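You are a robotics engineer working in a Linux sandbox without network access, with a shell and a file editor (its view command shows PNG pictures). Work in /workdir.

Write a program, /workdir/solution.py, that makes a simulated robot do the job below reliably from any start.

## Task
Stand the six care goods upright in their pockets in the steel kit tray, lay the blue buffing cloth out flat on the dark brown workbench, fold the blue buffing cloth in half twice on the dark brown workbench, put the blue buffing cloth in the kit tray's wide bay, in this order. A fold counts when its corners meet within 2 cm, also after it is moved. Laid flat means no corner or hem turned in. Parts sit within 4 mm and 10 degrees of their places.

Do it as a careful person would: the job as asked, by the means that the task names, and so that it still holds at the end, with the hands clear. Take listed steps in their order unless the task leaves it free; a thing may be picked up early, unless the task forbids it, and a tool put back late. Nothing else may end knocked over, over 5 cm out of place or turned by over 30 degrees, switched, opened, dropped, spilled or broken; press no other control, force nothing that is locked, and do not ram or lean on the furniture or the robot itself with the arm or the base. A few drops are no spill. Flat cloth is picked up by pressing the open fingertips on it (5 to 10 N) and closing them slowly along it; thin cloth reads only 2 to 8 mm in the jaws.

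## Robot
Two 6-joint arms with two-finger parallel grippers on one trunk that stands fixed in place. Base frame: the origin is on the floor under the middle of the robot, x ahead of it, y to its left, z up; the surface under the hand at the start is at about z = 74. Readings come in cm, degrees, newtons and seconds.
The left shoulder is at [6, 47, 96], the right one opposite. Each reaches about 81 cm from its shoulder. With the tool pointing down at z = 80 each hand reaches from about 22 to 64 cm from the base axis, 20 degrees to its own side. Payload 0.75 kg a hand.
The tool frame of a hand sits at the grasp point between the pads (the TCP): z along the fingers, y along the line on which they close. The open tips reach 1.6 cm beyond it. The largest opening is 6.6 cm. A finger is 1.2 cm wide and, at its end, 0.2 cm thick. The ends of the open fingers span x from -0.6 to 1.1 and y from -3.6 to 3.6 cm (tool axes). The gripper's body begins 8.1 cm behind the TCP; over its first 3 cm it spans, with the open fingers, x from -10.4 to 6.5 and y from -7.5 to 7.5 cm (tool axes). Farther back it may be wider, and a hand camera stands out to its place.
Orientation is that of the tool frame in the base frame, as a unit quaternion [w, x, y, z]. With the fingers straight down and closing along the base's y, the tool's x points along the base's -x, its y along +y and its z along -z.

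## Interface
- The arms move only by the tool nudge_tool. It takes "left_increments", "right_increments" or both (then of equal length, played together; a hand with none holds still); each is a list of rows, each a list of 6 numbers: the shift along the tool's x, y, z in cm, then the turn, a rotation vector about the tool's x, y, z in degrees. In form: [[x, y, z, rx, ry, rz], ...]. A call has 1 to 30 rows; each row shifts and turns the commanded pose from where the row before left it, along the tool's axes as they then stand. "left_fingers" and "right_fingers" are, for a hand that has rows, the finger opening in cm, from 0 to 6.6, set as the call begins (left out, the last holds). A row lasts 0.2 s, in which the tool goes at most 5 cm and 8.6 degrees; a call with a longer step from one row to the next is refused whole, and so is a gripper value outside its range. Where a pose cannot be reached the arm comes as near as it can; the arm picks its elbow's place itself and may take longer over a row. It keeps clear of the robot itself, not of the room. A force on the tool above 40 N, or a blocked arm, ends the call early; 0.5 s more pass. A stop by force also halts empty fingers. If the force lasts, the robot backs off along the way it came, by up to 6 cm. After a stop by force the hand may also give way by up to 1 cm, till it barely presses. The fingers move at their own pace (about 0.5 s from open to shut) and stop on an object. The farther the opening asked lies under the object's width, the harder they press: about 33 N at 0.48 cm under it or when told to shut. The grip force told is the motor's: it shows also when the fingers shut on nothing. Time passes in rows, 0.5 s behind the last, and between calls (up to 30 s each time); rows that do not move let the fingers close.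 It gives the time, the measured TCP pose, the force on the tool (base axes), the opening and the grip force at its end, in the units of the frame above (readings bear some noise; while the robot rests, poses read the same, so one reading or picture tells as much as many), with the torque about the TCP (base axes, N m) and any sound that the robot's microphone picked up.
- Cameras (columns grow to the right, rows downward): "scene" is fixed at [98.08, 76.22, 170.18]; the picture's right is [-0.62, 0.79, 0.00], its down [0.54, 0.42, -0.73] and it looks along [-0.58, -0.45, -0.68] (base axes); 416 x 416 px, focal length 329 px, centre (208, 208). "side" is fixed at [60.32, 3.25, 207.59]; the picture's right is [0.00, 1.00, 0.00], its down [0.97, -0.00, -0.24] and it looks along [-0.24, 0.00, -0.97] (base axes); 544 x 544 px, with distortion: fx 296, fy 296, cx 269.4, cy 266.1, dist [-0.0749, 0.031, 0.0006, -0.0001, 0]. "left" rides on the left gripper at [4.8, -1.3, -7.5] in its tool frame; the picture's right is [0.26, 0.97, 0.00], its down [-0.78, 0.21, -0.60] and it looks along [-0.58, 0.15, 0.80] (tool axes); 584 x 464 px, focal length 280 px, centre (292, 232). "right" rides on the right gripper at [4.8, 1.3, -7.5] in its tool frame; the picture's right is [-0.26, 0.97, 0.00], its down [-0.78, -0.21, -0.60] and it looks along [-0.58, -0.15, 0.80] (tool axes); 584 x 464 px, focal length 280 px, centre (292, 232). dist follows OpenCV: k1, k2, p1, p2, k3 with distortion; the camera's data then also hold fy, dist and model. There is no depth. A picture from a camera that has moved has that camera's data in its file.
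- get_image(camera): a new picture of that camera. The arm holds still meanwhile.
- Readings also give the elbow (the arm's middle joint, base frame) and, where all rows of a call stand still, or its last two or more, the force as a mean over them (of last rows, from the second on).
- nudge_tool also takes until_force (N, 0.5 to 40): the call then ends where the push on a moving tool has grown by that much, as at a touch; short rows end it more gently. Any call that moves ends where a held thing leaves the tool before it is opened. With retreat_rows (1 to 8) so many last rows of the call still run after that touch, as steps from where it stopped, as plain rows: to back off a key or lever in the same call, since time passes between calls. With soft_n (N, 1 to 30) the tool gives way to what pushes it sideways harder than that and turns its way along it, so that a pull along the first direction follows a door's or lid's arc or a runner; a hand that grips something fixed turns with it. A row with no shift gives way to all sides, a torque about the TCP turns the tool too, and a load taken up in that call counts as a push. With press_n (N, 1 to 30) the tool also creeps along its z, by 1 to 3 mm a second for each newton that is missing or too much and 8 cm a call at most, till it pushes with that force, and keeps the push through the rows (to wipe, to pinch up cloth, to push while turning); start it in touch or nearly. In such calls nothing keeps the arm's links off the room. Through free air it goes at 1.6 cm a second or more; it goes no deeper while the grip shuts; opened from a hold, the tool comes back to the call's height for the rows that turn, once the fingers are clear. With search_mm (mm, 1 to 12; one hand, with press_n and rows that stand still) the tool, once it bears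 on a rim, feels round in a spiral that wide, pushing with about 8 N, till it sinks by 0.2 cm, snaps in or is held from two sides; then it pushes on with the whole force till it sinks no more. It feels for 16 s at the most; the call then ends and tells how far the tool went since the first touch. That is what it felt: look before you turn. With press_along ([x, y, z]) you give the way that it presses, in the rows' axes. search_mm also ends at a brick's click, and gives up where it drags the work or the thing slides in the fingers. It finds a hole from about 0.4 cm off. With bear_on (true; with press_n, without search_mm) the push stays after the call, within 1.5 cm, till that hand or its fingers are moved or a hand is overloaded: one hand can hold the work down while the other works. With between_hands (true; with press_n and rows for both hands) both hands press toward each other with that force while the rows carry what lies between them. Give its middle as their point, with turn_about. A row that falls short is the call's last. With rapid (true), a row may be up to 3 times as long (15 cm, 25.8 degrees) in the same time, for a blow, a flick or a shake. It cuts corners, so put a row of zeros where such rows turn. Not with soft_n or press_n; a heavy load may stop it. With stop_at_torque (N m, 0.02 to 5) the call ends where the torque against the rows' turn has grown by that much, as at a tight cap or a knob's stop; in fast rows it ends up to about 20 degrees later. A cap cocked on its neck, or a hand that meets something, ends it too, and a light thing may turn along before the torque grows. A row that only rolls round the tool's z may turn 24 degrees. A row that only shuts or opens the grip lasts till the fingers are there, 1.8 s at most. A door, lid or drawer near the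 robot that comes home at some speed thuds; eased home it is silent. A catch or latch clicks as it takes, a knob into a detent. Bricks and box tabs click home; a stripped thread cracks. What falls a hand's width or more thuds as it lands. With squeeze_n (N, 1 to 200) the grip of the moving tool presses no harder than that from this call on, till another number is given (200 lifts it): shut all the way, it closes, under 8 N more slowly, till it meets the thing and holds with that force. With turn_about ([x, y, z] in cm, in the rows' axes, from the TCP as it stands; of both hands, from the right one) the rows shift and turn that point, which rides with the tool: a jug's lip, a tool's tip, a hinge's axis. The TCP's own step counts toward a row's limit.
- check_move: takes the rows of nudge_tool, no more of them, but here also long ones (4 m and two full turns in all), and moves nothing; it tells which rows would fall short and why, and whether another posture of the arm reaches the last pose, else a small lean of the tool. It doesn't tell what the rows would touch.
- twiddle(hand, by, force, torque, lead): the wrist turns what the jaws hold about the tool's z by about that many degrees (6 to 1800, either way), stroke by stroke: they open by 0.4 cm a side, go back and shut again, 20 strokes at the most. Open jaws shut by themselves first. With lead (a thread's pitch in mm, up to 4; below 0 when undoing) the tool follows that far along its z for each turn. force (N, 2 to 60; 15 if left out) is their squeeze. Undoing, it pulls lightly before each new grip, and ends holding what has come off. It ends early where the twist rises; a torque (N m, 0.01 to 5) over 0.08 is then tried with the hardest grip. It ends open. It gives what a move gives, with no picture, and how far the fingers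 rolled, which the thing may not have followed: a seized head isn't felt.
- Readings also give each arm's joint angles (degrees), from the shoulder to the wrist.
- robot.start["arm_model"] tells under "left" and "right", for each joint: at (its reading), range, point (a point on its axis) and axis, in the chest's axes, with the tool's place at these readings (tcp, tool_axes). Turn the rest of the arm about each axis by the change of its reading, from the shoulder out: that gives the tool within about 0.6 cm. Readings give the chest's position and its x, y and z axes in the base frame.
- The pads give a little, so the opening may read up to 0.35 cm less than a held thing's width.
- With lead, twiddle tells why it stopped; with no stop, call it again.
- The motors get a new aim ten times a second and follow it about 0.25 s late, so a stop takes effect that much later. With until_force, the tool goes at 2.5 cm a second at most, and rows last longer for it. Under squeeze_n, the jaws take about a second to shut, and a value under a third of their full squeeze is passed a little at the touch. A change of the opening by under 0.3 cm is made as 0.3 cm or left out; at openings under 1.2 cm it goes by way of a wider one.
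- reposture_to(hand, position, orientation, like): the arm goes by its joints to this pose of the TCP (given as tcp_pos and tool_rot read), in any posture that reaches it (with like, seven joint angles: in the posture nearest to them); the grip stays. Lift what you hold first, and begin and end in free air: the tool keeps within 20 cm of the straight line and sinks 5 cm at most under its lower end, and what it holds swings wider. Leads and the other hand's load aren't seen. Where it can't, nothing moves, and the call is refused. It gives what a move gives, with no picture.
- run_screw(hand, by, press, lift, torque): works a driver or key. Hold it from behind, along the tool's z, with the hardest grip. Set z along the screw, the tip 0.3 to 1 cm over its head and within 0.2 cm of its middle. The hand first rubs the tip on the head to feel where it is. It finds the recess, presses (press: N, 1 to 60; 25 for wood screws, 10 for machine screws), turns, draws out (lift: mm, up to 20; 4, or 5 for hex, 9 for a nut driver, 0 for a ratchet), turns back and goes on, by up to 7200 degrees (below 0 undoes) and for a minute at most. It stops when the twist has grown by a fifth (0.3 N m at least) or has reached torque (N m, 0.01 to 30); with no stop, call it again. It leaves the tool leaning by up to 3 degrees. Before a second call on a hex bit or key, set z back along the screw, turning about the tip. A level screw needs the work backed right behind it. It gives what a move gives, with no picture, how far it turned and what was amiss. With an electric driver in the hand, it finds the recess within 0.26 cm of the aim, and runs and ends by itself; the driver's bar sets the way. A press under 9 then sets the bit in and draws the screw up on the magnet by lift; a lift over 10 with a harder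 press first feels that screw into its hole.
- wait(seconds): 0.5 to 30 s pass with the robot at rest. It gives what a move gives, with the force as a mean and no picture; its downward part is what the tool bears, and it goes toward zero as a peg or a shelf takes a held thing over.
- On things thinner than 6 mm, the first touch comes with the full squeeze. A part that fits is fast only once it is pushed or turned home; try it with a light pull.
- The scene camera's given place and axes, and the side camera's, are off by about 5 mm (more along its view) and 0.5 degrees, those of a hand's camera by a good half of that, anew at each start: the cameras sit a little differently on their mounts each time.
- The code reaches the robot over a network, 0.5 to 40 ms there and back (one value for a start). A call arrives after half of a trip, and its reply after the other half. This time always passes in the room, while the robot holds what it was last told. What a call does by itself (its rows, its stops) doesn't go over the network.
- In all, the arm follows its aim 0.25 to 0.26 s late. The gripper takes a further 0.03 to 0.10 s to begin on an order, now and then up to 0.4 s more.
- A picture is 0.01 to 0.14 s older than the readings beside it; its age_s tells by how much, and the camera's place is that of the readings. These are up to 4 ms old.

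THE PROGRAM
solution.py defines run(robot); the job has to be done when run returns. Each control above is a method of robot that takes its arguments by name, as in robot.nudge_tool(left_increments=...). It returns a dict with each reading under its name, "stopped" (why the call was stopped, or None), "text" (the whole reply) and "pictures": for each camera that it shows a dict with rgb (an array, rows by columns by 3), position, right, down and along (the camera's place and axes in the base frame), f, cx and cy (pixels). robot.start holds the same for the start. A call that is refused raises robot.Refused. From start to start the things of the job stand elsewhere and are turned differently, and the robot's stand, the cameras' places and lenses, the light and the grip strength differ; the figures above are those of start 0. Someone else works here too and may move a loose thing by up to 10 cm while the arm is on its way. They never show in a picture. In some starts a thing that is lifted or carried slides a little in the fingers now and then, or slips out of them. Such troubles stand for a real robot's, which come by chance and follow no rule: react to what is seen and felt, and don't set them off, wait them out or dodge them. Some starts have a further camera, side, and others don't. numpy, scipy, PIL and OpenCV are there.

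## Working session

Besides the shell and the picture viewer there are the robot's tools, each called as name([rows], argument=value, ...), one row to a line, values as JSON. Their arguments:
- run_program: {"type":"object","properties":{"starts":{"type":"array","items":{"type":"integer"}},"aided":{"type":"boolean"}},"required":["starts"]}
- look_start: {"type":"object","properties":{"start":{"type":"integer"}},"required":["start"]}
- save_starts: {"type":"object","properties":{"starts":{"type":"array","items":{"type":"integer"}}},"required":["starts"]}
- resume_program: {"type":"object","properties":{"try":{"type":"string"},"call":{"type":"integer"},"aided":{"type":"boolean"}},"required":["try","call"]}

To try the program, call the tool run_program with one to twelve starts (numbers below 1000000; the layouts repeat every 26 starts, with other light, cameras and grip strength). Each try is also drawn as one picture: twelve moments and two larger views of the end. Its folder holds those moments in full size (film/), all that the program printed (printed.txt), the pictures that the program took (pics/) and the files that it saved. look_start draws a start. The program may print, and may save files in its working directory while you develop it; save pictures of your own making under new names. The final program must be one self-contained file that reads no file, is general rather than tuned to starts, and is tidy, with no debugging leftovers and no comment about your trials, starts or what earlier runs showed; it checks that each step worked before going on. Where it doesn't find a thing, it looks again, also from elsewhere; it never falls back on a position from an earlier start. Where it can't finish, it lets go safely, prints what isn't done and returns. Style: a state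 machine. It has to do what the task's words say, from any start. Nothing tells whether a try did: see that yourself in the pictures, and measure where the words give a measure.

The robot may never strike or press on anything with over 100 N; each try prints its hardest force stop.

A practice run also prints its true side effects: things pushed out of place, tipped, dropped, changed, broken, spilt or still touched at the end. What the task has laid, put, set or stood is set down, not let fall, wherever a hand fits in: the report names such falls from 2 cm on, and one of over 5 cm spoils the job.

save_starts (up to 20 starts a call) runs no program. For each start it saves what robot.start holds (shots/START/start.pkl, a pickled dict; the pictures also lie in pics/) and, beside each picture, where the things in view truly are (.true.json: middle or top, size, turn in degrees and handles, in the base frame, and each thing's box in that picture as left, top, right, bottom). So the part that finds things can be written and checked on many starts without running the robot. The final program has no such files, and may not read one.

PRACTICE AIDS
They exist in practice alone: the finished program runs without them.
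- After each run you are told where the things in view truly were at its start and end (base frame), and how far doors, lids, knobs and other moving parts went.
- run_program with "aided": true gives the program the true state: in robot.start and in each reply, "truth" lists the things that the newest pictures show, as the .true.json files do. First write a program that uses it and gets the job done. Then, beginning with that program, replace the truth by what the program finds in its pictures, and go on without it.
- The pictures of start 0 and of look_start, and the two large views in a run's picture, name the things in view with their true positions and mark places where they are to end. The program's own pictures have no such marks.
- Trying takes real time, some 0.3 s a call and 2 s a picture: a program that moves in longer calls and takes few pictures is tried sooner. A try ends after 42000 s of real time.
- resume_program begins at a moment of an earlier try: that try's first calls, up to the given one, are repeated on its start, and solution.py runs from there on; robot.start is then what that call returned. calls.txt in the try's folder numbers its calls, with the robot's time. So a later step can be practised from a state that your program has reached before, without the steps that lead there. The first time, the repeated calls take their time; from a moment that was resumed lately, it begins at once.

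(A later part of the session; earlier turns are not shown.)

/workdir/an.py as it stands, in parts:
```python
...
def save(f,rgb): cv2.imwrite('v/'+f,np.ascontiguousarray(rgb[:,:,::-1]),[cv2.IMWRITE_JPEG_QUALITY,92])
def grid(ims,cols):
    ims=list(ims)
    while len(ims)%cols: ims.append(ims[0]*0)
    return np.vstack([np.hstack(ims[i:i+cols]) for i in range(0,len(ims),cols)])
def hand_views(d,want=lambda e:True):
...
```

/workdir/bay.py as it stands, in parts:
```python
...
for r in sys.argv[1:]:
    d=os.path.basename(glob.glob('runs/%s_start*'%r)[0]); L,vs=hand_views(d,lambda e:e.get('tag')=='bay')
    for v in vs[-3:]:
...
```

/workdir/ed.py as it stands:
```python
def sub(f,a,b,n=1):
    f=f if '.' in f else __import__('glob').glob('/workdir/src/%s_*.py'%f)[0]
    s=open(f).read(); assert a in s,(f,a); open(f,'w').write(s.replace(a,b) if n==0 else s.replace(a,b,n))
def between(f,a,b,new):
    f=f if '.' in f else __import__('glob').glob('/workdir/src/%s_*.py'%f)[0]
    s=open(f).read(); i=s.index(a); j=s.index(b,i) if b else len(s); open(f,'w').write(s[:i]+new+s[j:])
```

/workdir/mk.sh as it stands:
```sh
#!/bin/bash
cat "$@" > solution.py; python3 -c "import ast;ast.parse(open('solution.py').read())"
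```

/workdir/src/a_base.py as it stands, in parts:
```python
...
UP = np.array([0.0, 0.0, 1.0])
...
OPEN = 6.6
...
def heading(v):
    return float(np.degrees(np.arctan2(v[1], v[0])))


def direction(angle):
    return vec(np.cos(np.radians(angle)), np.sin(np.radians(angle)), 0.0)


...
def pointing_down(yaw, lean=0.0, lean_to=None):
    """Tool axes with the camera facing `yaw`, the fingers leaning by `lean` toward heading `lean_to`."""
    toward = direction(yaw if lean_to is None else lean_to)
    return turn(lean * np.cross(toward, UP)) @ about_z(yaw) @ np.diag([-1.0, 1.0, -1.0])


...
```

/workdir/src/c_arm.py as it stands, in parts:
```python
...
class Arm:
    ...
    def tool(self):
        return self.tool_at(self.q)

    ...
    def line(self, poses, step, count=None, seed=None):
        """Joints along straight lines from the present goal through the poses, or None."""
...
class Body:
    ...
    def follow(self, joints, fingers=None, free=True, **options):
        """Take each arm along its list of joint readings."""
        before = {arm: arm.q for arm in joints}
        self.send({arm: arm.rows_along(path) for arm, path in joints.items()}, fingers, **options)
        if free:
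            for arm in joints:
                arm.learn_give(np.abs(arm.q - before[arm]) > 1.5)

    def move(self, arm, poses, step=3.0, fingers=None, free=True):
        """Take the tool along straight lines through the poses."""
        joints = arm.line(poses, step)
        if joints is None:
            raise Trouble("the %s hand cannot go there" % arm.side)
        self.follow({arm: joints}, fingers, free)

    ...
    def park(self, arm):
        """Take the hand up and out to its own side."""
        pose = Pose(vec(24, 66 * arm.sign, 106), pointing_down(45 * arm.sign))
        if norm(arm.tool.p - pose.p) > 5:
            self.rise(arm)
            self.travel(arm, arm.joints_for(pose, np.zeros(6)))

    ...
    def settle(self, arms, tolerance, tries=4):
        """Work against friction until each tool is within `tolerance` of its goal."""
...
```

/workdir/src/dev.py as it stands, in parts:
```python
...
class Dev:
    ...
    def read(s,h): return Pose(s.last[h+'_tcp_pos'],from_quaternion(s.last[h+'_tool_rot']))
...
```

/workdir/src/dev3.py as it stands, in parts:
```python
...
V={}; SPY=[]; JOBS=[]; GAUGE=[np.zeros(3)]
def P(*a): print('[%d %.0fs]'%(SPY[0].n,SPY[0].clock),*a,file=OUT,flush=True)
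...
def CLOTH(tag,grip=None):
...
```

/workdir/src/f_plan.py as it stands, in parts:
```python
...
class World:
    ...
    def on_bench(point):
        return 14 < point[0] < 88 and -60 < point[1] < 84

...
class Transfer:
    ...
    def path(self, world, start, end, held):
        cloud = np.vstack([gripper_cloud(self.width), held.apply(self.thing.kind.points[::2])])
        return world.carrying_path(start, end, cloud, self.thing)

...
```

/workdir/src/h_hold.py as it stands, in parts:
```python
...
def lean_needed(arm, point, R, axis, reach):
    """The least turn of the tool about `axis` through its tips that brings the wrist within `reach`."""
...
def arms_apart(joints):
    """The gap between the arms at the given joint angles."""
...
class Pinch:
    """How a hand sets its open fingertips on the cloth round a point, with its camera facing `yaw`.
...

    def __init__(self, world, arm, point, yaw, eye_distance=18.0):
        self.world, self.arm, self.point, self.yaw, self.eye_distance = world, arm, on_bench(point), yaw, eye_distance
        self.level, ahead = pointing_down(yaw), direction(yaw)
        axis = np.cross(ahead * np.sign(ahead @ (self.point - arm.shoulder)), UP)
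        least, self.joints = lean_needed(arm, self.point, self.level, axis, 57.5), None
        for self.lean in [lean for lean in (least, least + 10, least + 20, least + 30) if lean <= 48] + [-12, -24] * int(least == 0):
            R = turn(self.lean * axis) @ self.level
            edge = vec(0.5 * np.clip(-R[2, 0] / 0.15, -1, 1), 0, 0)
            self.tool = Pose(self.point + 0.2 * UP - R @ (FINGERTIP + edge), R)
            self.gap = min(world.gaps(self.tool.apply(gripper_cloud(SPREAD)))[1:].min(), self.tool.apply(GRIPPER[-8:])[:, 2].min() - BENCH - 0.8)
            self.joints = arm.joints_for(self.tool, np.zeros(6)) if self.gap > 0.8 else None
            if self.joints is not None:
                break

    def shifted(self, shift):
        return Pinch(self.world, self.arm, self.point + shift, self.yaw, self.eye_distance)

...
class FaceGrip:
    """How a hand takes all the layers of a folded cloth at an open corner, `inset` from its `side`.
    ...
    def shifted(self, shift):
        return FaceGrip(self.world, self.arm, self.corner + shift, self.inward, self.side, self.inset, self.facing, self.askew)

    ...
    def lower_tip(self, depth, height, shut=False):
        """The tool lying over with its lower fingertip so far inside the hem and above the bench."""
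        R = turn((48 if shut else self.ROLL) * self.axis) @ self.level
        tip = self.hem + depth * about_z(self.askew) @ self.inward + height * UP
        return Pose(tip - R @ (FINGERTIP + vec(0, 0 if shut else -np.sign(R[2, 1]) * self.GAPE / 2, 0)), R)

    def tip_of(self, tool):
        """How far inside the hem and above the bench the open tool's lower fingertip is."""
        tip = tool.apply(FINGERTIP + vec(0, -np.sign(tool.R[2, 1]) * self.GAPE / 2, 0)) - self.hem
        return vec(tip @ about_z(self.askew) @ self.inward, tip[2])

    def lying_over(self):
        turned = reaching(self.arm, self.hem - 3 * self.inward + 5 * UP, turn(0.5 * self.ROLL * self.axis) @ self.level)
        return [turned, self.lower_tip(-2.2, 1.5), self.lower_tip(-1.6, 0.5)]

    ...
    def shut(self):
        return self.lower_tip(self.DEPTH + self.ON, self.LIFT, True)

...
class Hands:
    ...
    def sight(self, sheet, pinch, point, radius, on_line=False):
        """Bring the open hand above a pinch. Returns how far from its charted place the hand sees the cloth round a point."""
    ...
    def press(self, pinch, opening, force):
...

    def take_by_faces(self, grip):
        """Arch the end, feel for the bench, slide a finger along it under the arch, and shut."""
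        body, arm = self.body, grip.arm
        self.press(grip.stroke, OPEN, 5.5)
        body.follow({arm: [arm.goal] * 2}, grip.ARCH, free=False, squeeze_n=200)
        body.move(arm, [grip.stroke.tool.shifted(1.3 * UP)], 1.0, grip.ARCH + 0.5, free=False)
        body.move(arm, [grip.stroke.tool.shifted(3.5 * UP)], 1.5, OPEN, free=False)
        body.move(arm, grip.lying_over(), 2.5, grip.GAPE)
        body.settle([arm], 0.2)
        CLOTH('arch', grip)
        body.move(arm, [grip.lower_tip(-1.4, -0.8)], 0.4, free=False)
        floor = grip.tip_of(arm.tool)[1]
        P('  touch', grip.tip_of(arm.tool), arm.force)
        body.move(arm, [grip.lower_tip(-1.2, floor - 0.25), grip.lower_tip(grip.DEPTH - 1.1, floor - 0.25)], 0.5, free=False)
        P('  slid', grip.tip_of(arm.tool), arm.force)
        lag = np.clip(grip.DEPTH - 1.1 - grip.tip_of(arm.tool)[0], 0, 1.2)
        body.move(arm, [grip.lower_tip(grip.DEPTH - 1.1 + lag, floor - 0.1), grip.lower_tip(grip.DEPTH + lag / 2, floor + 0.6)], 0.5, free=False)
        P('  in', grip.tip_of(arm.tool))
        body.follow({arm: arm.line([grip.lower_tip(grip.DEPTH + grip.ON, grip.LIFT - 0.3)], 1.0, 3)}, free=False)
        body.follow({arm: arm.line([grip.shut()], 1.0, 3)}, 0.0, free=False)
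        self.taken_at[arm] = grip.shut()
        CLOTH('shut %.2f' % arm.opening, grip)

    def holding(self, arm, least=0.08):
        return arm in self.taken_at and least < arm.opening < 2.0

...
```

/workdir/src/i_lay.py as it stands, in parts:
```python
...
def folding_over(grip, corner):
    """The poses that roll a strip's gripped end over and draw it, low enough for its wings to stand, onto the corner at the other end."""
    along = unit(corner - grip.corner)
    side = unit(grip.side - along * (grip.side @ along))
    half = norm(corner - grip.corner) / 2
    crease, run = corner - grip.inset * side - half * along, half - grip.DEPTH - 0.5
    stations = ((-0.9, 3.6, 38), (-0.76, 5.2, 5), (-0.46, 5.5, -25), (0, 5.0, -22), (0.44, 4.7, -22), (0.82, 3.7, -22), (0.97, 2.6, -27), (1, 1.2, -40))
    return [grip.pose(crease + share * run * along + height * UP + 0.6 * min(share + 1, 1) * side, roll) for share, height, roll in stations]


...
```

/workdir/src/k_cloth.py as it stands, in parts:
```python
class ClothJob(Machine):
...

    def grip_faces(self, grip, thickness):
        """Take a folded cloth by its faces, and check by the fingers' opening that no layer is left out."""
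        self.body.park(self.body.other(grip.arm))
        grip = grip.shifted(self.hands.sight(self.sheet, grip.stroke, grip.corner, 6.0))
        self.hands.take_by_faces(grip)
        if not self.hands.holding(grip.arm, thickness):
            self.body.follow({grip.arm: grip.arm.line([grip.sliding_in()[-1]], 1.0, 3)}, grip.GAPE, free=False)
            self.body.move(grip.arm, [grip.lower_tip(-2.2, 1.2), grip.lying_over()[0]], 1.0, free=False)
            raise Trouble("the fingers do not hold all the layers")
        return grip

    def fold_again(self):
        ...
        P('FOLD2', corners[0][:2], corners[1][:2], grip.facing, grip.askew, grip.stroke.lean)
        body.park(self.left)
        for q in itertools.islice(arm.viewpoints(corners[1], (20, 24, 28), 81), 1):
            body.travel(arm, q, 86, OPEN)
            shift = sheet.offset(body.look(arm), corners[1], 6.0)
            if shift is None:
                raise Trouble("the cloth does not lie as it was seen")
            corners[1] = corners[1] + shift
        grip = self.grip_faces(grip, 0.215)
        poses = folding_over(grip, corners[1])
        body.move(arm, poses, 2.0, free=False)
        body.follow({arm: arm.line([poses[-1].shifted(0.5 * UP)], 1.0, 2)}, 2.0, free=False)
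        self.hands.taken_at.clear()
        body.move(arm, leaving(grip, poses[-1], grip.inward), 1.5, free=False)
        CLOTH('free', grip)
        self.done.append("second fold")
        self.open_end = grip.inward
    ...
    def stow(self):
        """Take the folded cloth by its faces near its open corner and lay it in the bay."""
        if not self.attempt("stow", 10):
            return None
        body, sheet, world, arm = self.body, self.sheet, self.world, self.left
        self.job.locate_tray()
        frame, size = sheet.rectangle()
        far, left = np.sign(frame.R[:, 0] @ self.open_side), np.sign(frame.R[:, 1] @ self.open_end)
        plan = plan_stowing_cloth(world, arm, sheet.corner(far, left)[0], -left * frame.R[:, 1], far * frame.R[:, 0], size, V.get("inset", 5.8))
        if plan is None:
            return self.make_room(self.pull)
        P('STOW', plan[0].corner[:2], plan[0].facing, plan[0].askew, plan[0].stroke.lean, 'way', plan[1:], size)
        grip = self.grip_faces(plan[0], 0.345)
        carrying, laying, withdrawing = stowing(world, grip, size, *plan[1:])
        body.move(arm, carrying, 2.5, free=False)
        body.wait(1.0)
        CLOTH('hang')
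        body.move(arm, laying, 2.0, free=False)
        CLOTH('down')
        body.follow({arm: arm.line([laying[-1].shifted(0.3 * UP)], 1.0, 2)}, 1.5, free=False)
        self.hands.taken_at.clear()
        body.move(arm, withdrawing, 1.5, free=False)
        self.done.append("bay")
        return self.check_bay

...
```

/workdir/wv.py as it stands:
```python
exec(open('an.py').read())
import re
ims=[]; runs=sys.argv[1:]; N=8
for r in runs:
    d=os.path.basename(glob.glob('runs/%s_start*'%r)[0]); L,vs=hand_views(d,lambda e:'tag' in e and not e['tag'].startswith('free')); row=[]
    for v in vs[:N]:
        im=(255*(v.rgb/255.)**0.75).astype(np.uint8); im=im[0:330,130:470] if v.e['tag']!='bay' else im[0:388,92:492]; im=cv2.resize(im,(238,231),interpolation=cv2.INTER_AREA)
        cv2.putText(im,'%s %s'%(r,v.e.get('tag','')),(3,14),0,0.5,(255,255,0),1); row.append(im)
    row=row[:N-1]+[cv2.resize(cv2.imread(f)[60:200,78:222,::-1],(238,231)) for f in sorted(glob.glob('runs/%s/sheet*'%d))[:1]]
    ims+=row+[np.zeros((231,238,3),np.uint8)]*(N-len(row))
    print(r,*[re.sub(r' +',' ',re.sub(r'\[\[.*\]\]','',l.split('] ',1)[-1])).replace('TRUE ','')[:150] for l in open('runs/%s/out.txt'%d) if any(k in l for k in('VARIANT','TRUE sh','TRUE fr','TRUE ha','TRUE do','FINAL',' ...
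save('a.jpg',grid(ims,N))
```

resume_program(try="125_start9", call=290, aided=true)

```text
start 9: the program ran to its end; ended at 727 s after 122 calls; force stops 0; side effects: none; picture: runs/137_start9/film.png
truly, at the start (base frame, cm): steel kit tray middle [37.7, 30.6, 75.4], turned -90.0 degrees; polish bottle middle [58.1, 51.8, 78.4], turned -51.0 degrees; wax jar middle [66.2, 19.2, 76.0], turned 170.0 degrees; buffing bar middle [59.6, 37.8, 77.1], turned -96.0 degrees; buffing bar middle [75.8, 47.4, 77.1], turned 123.0 degrees; scouring block middle [58.9, 43.6, 76.3], turned 135.0 degrees; hand brush middle [54.4, 17.9, 76.5], turned -58.0 degrees; blue buffing cloth middle [44.3, -0.5, 76.3], its own corners [[46.8, -5.8, 74.1], [55.5, -4.8, 74.1], [48.4, -5.9, 78.7], [31.8, 4.2, 74.1]], 21% lying open; dark brown workbench top [60.0, -20.5, 74.0], turned -90.0 degrees; kit tray's wide bay top [37.7, 27.1, 74.4], turned -90.0 degrees; sleeve nut middle [88.9, 34.0, 93.5], turned -90.0 degrees; washer middle [89.9, 34.0, 93.0], turned -90.0 degrees
truly, at the end (base frame, cm): steel kit tray middle [37.7, 30.6, 75.4], turned -90.0 degrees; polish bottle middle [58.1, 51.8, 78.4], turned -51.0 degrees; wax jar middle [66.2, 19.2, 76.0], turned 170.0 degrees; buffing bar middle [59.6, 37.8, 77.1], turned -96.0 degrees; buffing bar middle [75.8, 47.4, 77.1], turned 123.0 degrees; scouring block middle [58.9, 43.6, 76.3], turned 135.0 degrees; hand brush middle [54.4, 17.9, 76.5], turned -58.0 degrees; blue buffing cloth middle [38.5, 27.7, 74.9], its own corners [[48.5, 21.9, 74.5], [47.7, 21.1, 74.5], [47.8, 19.6, 74.5], [46.1, 19.3, 74.6]], 26% lying open; dark brown workbench top [60.0, -20.5, 74.0], turned -90.0 degrees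; kit tray's wide bay top [37.7, 27.1, 74.4], turned -90.0 degrees
```

```bash
cd /workdir && python3 wv.py 137; grep -E "STOW" runs/137_start9/out.txt | cut -c1-200
```

```text
137 VARIANT x=0
 shut 0.20 in [39.4 38.5 -0.4 0.1] side [7.1 7.1 6.7 4.9] z [0.1 0.3 1.2 0.8] top 78.1 max 39.8
 TROUBLE fold_again the fingers do not hold all the layers
  shape [15.2 40.63] [8. 0.74]
  shape [15.2 40.63] [0.75 0.74]
 shut 0.20 in [39.4 38.5 -0.7 0.1] side [7.5 7.5 6.2 5. ] z [0.1 0.3 1.1 0.7] top 78.3 max 40.1
 TROUBLE fold_again the fingers do not hold all the layers
  shape [14.88 40.31] [8.12 0.74]
  shape [14.88 40.31] [0.82 0.74]
 shut 0.24 in [39.3 38.4 -0.7 0. ] side [7.9 7.8 5.9 5. ] z [0.1 0.3 1.2 0.7] top 78.2 max 40.1
 free in [39.3 38.6 39.2 37.8] side [7.9 8.2 8.2 8. ] z [0.1 0.2 0.3 0.6] top 76.8 max 1.6
  shape [15.42 20.3 ] [12.54 0.46]
  shape [15.42 20.3 ] [0.4 0.46]
 shut 0.40 in [0.4 0.7 0. 1.5] side [3.9 4.4 5.4 5.7] z [2.6 2.2 2.7 2.6] top 77.8 max 2.1
 hang x [2.3 2.6 3.3 3.8] y [-11.5 -11.3 -11.2 -12.1] z [30.1 29.5 30.7 29.5] top 105.3 max 1.7
 down x [4.2 5.5 7.3 7.6] y [10.4 9.7 8.9 7.9] z [1.1 1.2 3.4 2.4] top 78.2 max 4.4
 FINAL x [5.1 5.9 7.4 7.7] y [10.9 10.1 10.2 8.5] z [0.1 0.1 0.1 0.2] top 76.5 max 3.5
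[377 672s] STOW [41.59 -4.87] 90 0 14.0 way (-1, 31) [15.42 20.3 ]
```

View /workdir/v/a.jpg

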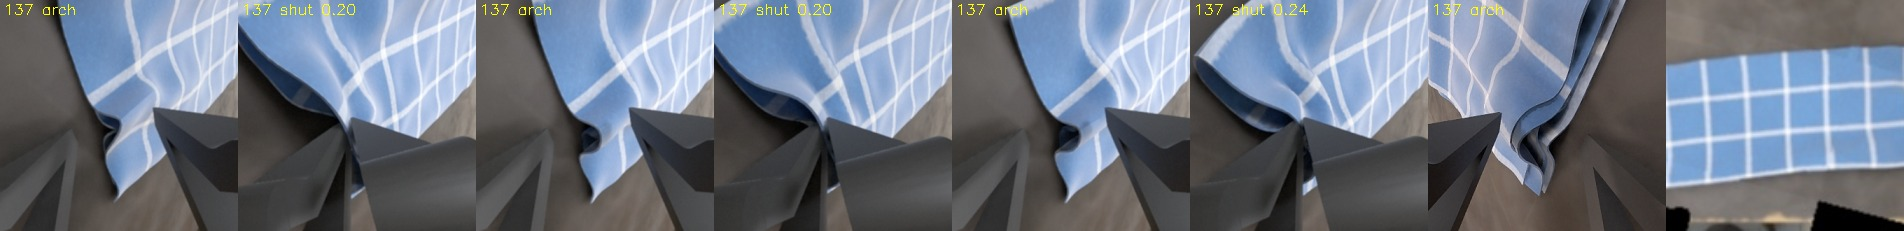

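```bash
cd /workdir && cp -r src /tmp/src_137 && cat > /tmp/e.py <<'EOF'
from ed import *
sub('h',"def __init__(self, world, arm, point, yaw, eye_distance=18.0):\n        self.world, self.arm, self.point, self.yaw, self.eye_distance = world, arm, on_bench(point), yaw, eye_distance\n        self.level, ahead = pointing_down(yaw), direction(yaw)",
"def __init__(self, world, arm, point, yaw, eye_distance=18.0, least_lean=0.0):\n        self.world, self.arm, self.point, self.yaw, self.eye_distance = world, arm, on_bench(point), yaw, eye_distance\n        self.least_lean, self.level, ahead = least_lean, pointing_down(yaw), direction(yaw)")
sub('h',"least, self.joints = lean_needed(arm, self.point, self.level, axis, 57.5), None","least, self.joints = max(lean_needed(arm, self.point, self.level, axis, 57.5), least_lean), None")
sub('h',"self.yaw, self.eye_distance)","self.yaw, self.eye_distance, self.least_lean)")
between('h',"    def take_by_faces(self, grip):","    def holding(",'''    def arch(self, grip):
        """Gather the end into an arch that is high enough to stand by itself."""
        body, arm = self.body, grip.arm
        self.press(grip.stroke, OPEN, 5.5)
        body.follow({arm: [arm.goal] * 2}, grip.ARCH, free=False, squeeze_n=200)
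        body.move(arm, [grip.stroke.tool.shifted(1.3 * UP)], 1.0, grip.ARCH + 0.5, free=False)
        body.move(arm, [grip.stroke.tool.shifted(3.5 * UP)], 1.5, OPEN, free=False)

    def slide_under(self, grip):
        """Feel for the bench with the lower finger, and slide it along the bench in under the arch."""
        body, arm = self.body, grip.arm
        body.settle([arm], 0.2)
        CLOTH('arch', grip)
        body.move(arm, [grip.lower_tip(-1.4, -0.8)], 0.4, free=False)
        floor = grip.tip_of(arm.tool)[1]
        P('  touch', grip.tip_of(arm.tool), arm.force)
        body.move(arm, [grip.lower_tip(-1.2, floor - 0.25), grip.lower_tip(grip.DEPTH - 1.1, floor - 0.25)], 0.5, free=False)
        P('  slid', grip.tip_of(arm.tool), arm.force)
        lag = np.clip(grip.DEPTH - 1.1 - grip.tip_of(arm.tool)[0], 0, 1.2)
        body.move(arm, [grip.lower_tip(grip.DEPTH - 1.1 + lag, floor - 0.1), grip.lower_tip(grip.DEPTH + lag / 2, floor + 0.6)], 0.5, free=False)
        P('  in', grip.tip_of(arm.tool))

    def shut_on(self, grip):
        body, arm = self.body, grip.arm
        if grip.LIFT > 2:
            body.follow({arm: arm.line([grip.lower_tip(grip.DEPTH + grip.ON, grip.LIFT - 0.3)], 1.0, 3)}, free=False)
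        body.follow({arm: arm.line([grip.shut()], 1.0, 3)}, 0.0, free=False)
        self.taken_at[arm] = grip.shut()
        CLOTH('shut %.2f' % arm.opening, grip)

    def take_by_faces(self, grip):
        self.arch(grip)
        self.body.move(grip.arm, grip.lying_over(), 2.5, grip.GAPE)
        self.slide_under(grip)
        self.shut_on(grip)

    def take_with_help(self, sheet, grip, brace):
        """The other hand holds a low arch, which springs flat again, while the lower finger slides in."""
        body, helper = self.body, brace.arm
        wide, narrow = V.get("wide", 6.4), V.get("narrow", 4.8)
        body.move(grip.arm, [grip.lower_tip(-9, 7)], 3.0, grip.GAPE)
        brace = brace.shifted(self.sight(sheet, brace, grip.corner, 6.0))
        self.press(brace, wide, 5.0)
        body.follow({helper: [helper.goal] * 2}, narrow, free=False, squeeze_n=200)
        body.move(grip.arm, grip.lying_over()[1:], 2.0)
        self.slide_under(grip)
        P('  apart %.1f' % arms_apart({arm: arm.q for arm in body.arms}))
        CLOTH('in', grip)
        body.follow({helper: [helper.goal] * 2}, wide - 0.5, free=False)
        back = -brace.tool.R[:, 2]
        body.move(helper, [brace.tool.shifted(2.5 * UP + back), brace.tool.shifted(3 * UP + 8 * back + 6 * grip.inward)], 1.5, free=False)
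        self.shut_on(grip)
        body.park(helper)

''')
sub('k',"def grip_faces(self, grip, thickness):","def grip_faces(self, grip, thickness, brace=None):")
sub('k',"        self.hands.take_by_faces(grip)\n","        self.hands.take_with_help(self.sheet, grip, brace) if brace else self.hands.take_by_faces(grip)\n")
sub('k',"grip = self.grip_faces(grip, 0.215)","grip = self.grip_faces(grip, 0.195)")
sub('k',"        grip = self.grip_faces(plan[0], 0.345)\n","""        FaceGrip.GAPE, FaceGrip.ON, FaceGrip.LIFT = V.get("gape", 3.4), V.get("on", 0.3), V.get("lift", 1.2)
        brace = Pinch(world, self.right, plan[0].hem + V.get("deep", 3.0) * plan[0].inward, heading(plan[0].inward), 20.0, 30.0)
        grip = self.grip_faces(plan[0], 0.3, brace)
""")
sub('i',"half - grip.DEPTH - 0.5","half - grip.DEPTH + V.get(\"over\", 0.3)")
EOF
python3 /tmp/e.py && ./mk.sh src/[a-k]_*.py src/dev3.py; timeout 550 python3 -u sim.py 9 -v | tail -12 | cut -c1-130;  printf "x=0" > variants.txt
```

```text
STOW [42.8 -4. ] 90 0 12.0 way (-1, 38) [14.6 19.4]
  offset [-0.01 -0.01] misfit 0.1 cloth 30
  offset [-0.01 -0.01] misfit 0.1 cloth 30
  pressed right lean 30.0 [-0.2 -0.2 -0.4] F -0.1
  touch [-1.4 -0.8] [ 1.6 -0.9  0. ]
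  slid [ 1.   -1.05] [ 1.6 -0.9  0. ]
ARMS MEET 0.8
  in [ 2.1 -0.2]
  apart 0.8
ARMS MEET 0.8
  why {'joints left': 1}
END ['flat', 'first fold', 'second fold', 'bay'] {'spread': 4, 'pull': 1, 'first fold': 1, 'second fold': 1, 'stow': 1} calls 198 
```

resume_program(try="125_start9", call=290, aided=true)

```text
start 9: the program ran to its end; ended at 661 s after 72 calls; force stops 0; side effects: none; picture: runs/138_start9/film.png
truly, at the start (base frame, cm): steel kit tray middle [37.7, 30.6, 75.4], turned -90.0 degrees; polish bottle middle [58.1, 51.8, 78.4], turned -51.0 degrees; wax jar middle [66.2, 19.2, 76.0], turned 170.0 degrees; buffing bar middle [59.6, 37.8, 77.1], turned -96.0 degrees; buffing bar middle [75.8, 47.4, 77.1], turned 123.0 degrees; scouring block middle [58.9, 43.6, 76.3], turned 135.0 degrees; hand brush middle [54.4, 17.9, 76.5], turned -58.0 degrees; blue buffing cloth middle [44.3, -0.5, 76.3], its own corners [[46.8, -5.8, 74.1], [55.5, -4.8, 74.1], [48.4, -5.9, 78.7], [31.8, 4.2, 74.1]], 21% lying open; dark brown workbench top [60.0, -20.5, 74.0], turned -90.0 degrees; kit tray's wide bay top [37.7, 27.1, 74.4], turned -90.0 degrees; sleeve nut middle [88.9, 34.0, 93.5], turned -90.0 degrees; washer middle [89.9, 34.0, 93.0], turned -90.0 degrees
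truly, at the end (base frame, cm): steel kit tray middle [37.7, 30.6, 75.4], turned -90.0 degrees; polish bottle middle [58.1, 51.8, 78.4], turned -51.0 degrees; wax jar middle [66.2, 19.2, 76.0], turned 170.0 degrees; buffing bar middle [59.6, 37.8, 77.1], turned -96.0 degrees; buffing bar middle [75.8, 47.4, 77.1], turned 123.0 degrees; scouring block middle [58.9, 43.6, 76.3], turned 135.0 degrees; hand brush middle [54.4, 17.9, 76.5], turned -58.0 degrees; blue buffing cloth middle [37.3, 26.9, 75.4], its own corners [[32.8, 21.6, 74.7], [42.4, 25.1, 74.5], [47.7, 19.5, 74.7], [46.9, 20.2, 74.8]], 26% lying open; dark brown workbench top [60.0, -20.5, 74.0], turned -90.0 degrees; kit tray's wide bay top [37.7, 27.1, 74.4], turned -90.0 degrees
```

```bash
cd /workdir && sed -i "s/'TRUE sh',/'TRUE sh','TRUE in','apart',/" wv.py && python3 wv.py 138; grep -E "STOW" runs/138_start9/out.txt | cut -c1-200
```

```text
138 VARIANT x=0
 shut 0.20 in [39.4 38.5 -0.4 -0. ] side [7.2 7.2 6.8 5.3] z [0.1 0.3 1.2 0.8] top 78.1 max 39.8
 free in [39.7 39.1 39.7 38.4] side [7.3 7.5 8.5 7.5] z [0.1 0.2 0.4 0.6] top 76.0 max 1.7
  shape [15.98 20.53] [12.17 0.93]
  shape [15.98 20.53] [0.3 0.93]
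  apart 0.3
 in in [ 0. 0.6 -0.4 1.2] side [2.8 3.1 4.1 3.7] z [0.1 0.2 0.6 0.5] top 76.4 max 1.6
 shut 0.32 in [ 0.7 1.1 -0. 0.8] side [2.9 3.1 5.1 4.3] z [1.2 1.5 2.2 1.9] top 76.6 max 2.5
 hang x [ 3.2 -0.5 3.6 2.5] y [-11.6 -10.3 -11.5 -11.9] z [ 8.4 27. 30.9 30.2] top 105.3 max 22.5
 down x [5.5 2.2 7.2 6.3] y [-4.8 5.7 10. 9.1] z [0.3 0. 2.5 2.7] top 78.2 max 15.1
 FINAL x [5.5 2. 7.6 6.9] y [-4.9 4.7 10.1 9.2] z [0.3 0.1 0.3 0.4] top 77.4 max 15.0
[323 597s] STOW [42.34 -4.25] 90 0 13.0 way (-1, 38) [15.98 20.53]
```

View /workdir/v/a.jpg

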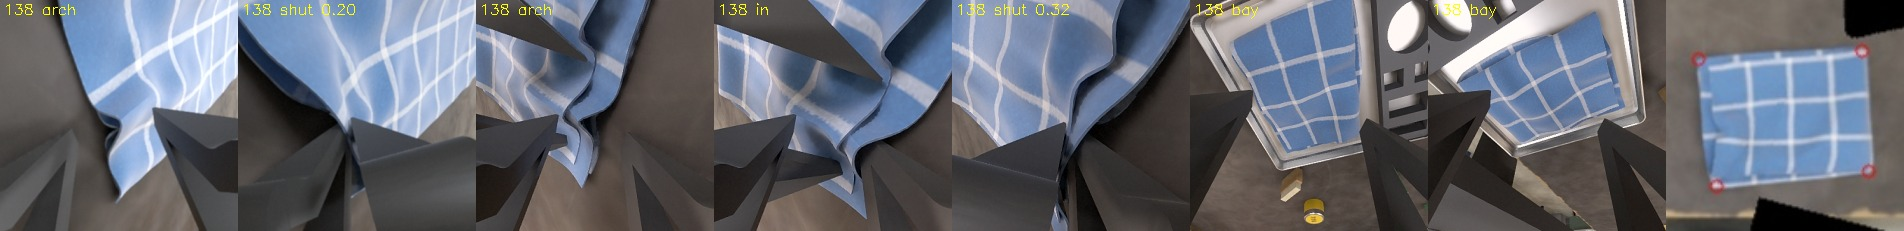

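```bash
cd /workdir && cat > zm.py <<'EOF'
exec(open('an.py').read())
ims=[]
for r in sys.argv[1:]:
    d=os.path.basename(glob.glob('runs/%s_start*'%r)[0]); L,vs=hand_views(d,lambda e:e.get('tag','bay')!='bay' and e['side']=='left')
    for v in vs[-3:]:
        im=(255*(v.rgb/255.)**0.6).astype(np.uint8)[60:320,180:440]; im=cv2.resize(im,None,fx=1.8,fy=1.8,interpolation=cv2.INTER_CUBIC); cv2.putText(im,r+' '+v.e['tag'],(3,14),0,0.5,(255,255,0),1); ims.append(im)
save('a.jpg',grid(ims,3))
EOF
python3 zm.py 138; sed -n '/STOW/,/TRUE shut/p' runs/138_start9/out.txt | cut -c1-170
```

```text
[323 597s] STOW [42.34 -4.25] 90 0 13.0 way (-1, 38) [15.98 20.53]
[325 600s]   offset [ 0.02 -0.06] misfit 0.4 cloth 29
[328 608s]   offset [-0.05  0.36] misfit 0.7 cloth 32
[331 612s]   pressed right lean 30.0 [-0.1 -0.   0.3] F 9.2
[334 615s] TRUE arch in [-0.   0.6 -0.   1.3] side [3.8 3.8 4.8 3.9] z [0.1 0.2 0.6 0.5] top 76.2 max 1.6
[335 617s]   touch [-1.12  0.27] [-6.8 12.6 17.1]
[336 619s]   slid [0.62 0.31] [-2.8  7.8  5.1]
[337 620s]   in [1.79 0.47]
[337 620s]   apart 0.3
[338 620s] TRUE in in [ 0.   0.6 -0.4  1.2] side [2.8 3.1 4.1 3.7] z [0.1 0.2 0.6 0.5] top 76.4 max 1.6
[342 625s] TRUE shut 0.32 in [ 0.7  1.1 -0.   0.8] side [2.9 3.1 5.1 4.3] z [1.2 1.5 2.2 1.9] top 76.6 max 2.5
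```

View /workdir/v/a.jpg

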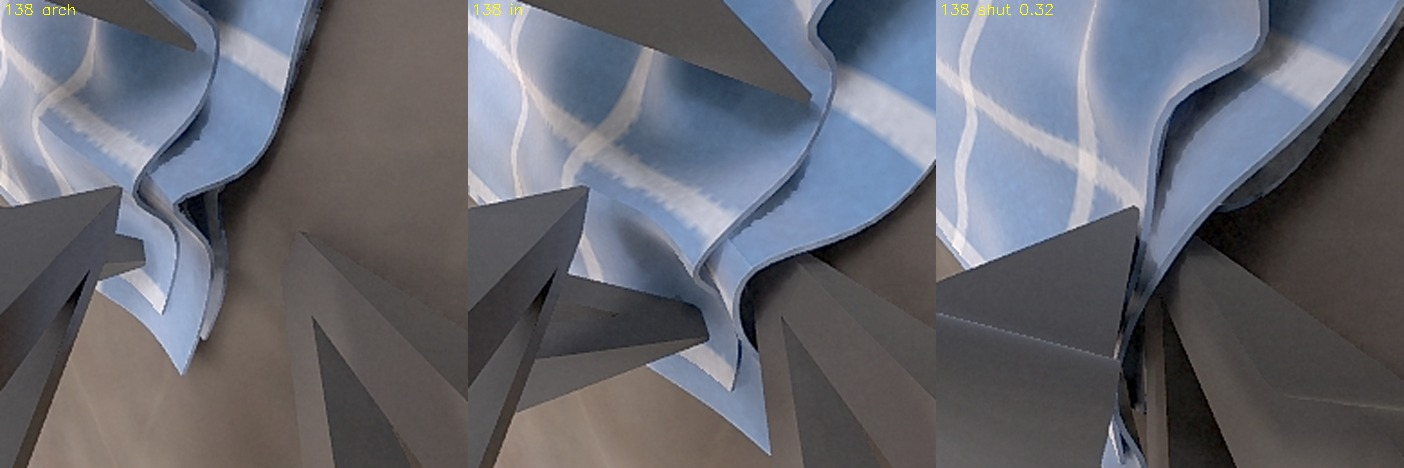

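```bash
cd /workdir; ls exp
```

```text
c1.py
c2.py
c3.py
c4.py
c5.py
c6.py
c7.py
c8.py
c9.py
cx.py
d1.py
d2.py
d3.py
d4.py
d5.py
d6.py
d7.py
d8.py
d9.py
e2.py
e3.py
e4.py
e5.py
e6.py
e7.py
e8.py
e9.py
f1.py
f2.py
f3.py
f4.py
f5.py
f6.py
f7.py
f8.py
f9.py
g1.py
g_hold_old.py
h1.py
h2.py
h3.py
k1.py
t1.py
t2.py
u1.py
w1.py
```

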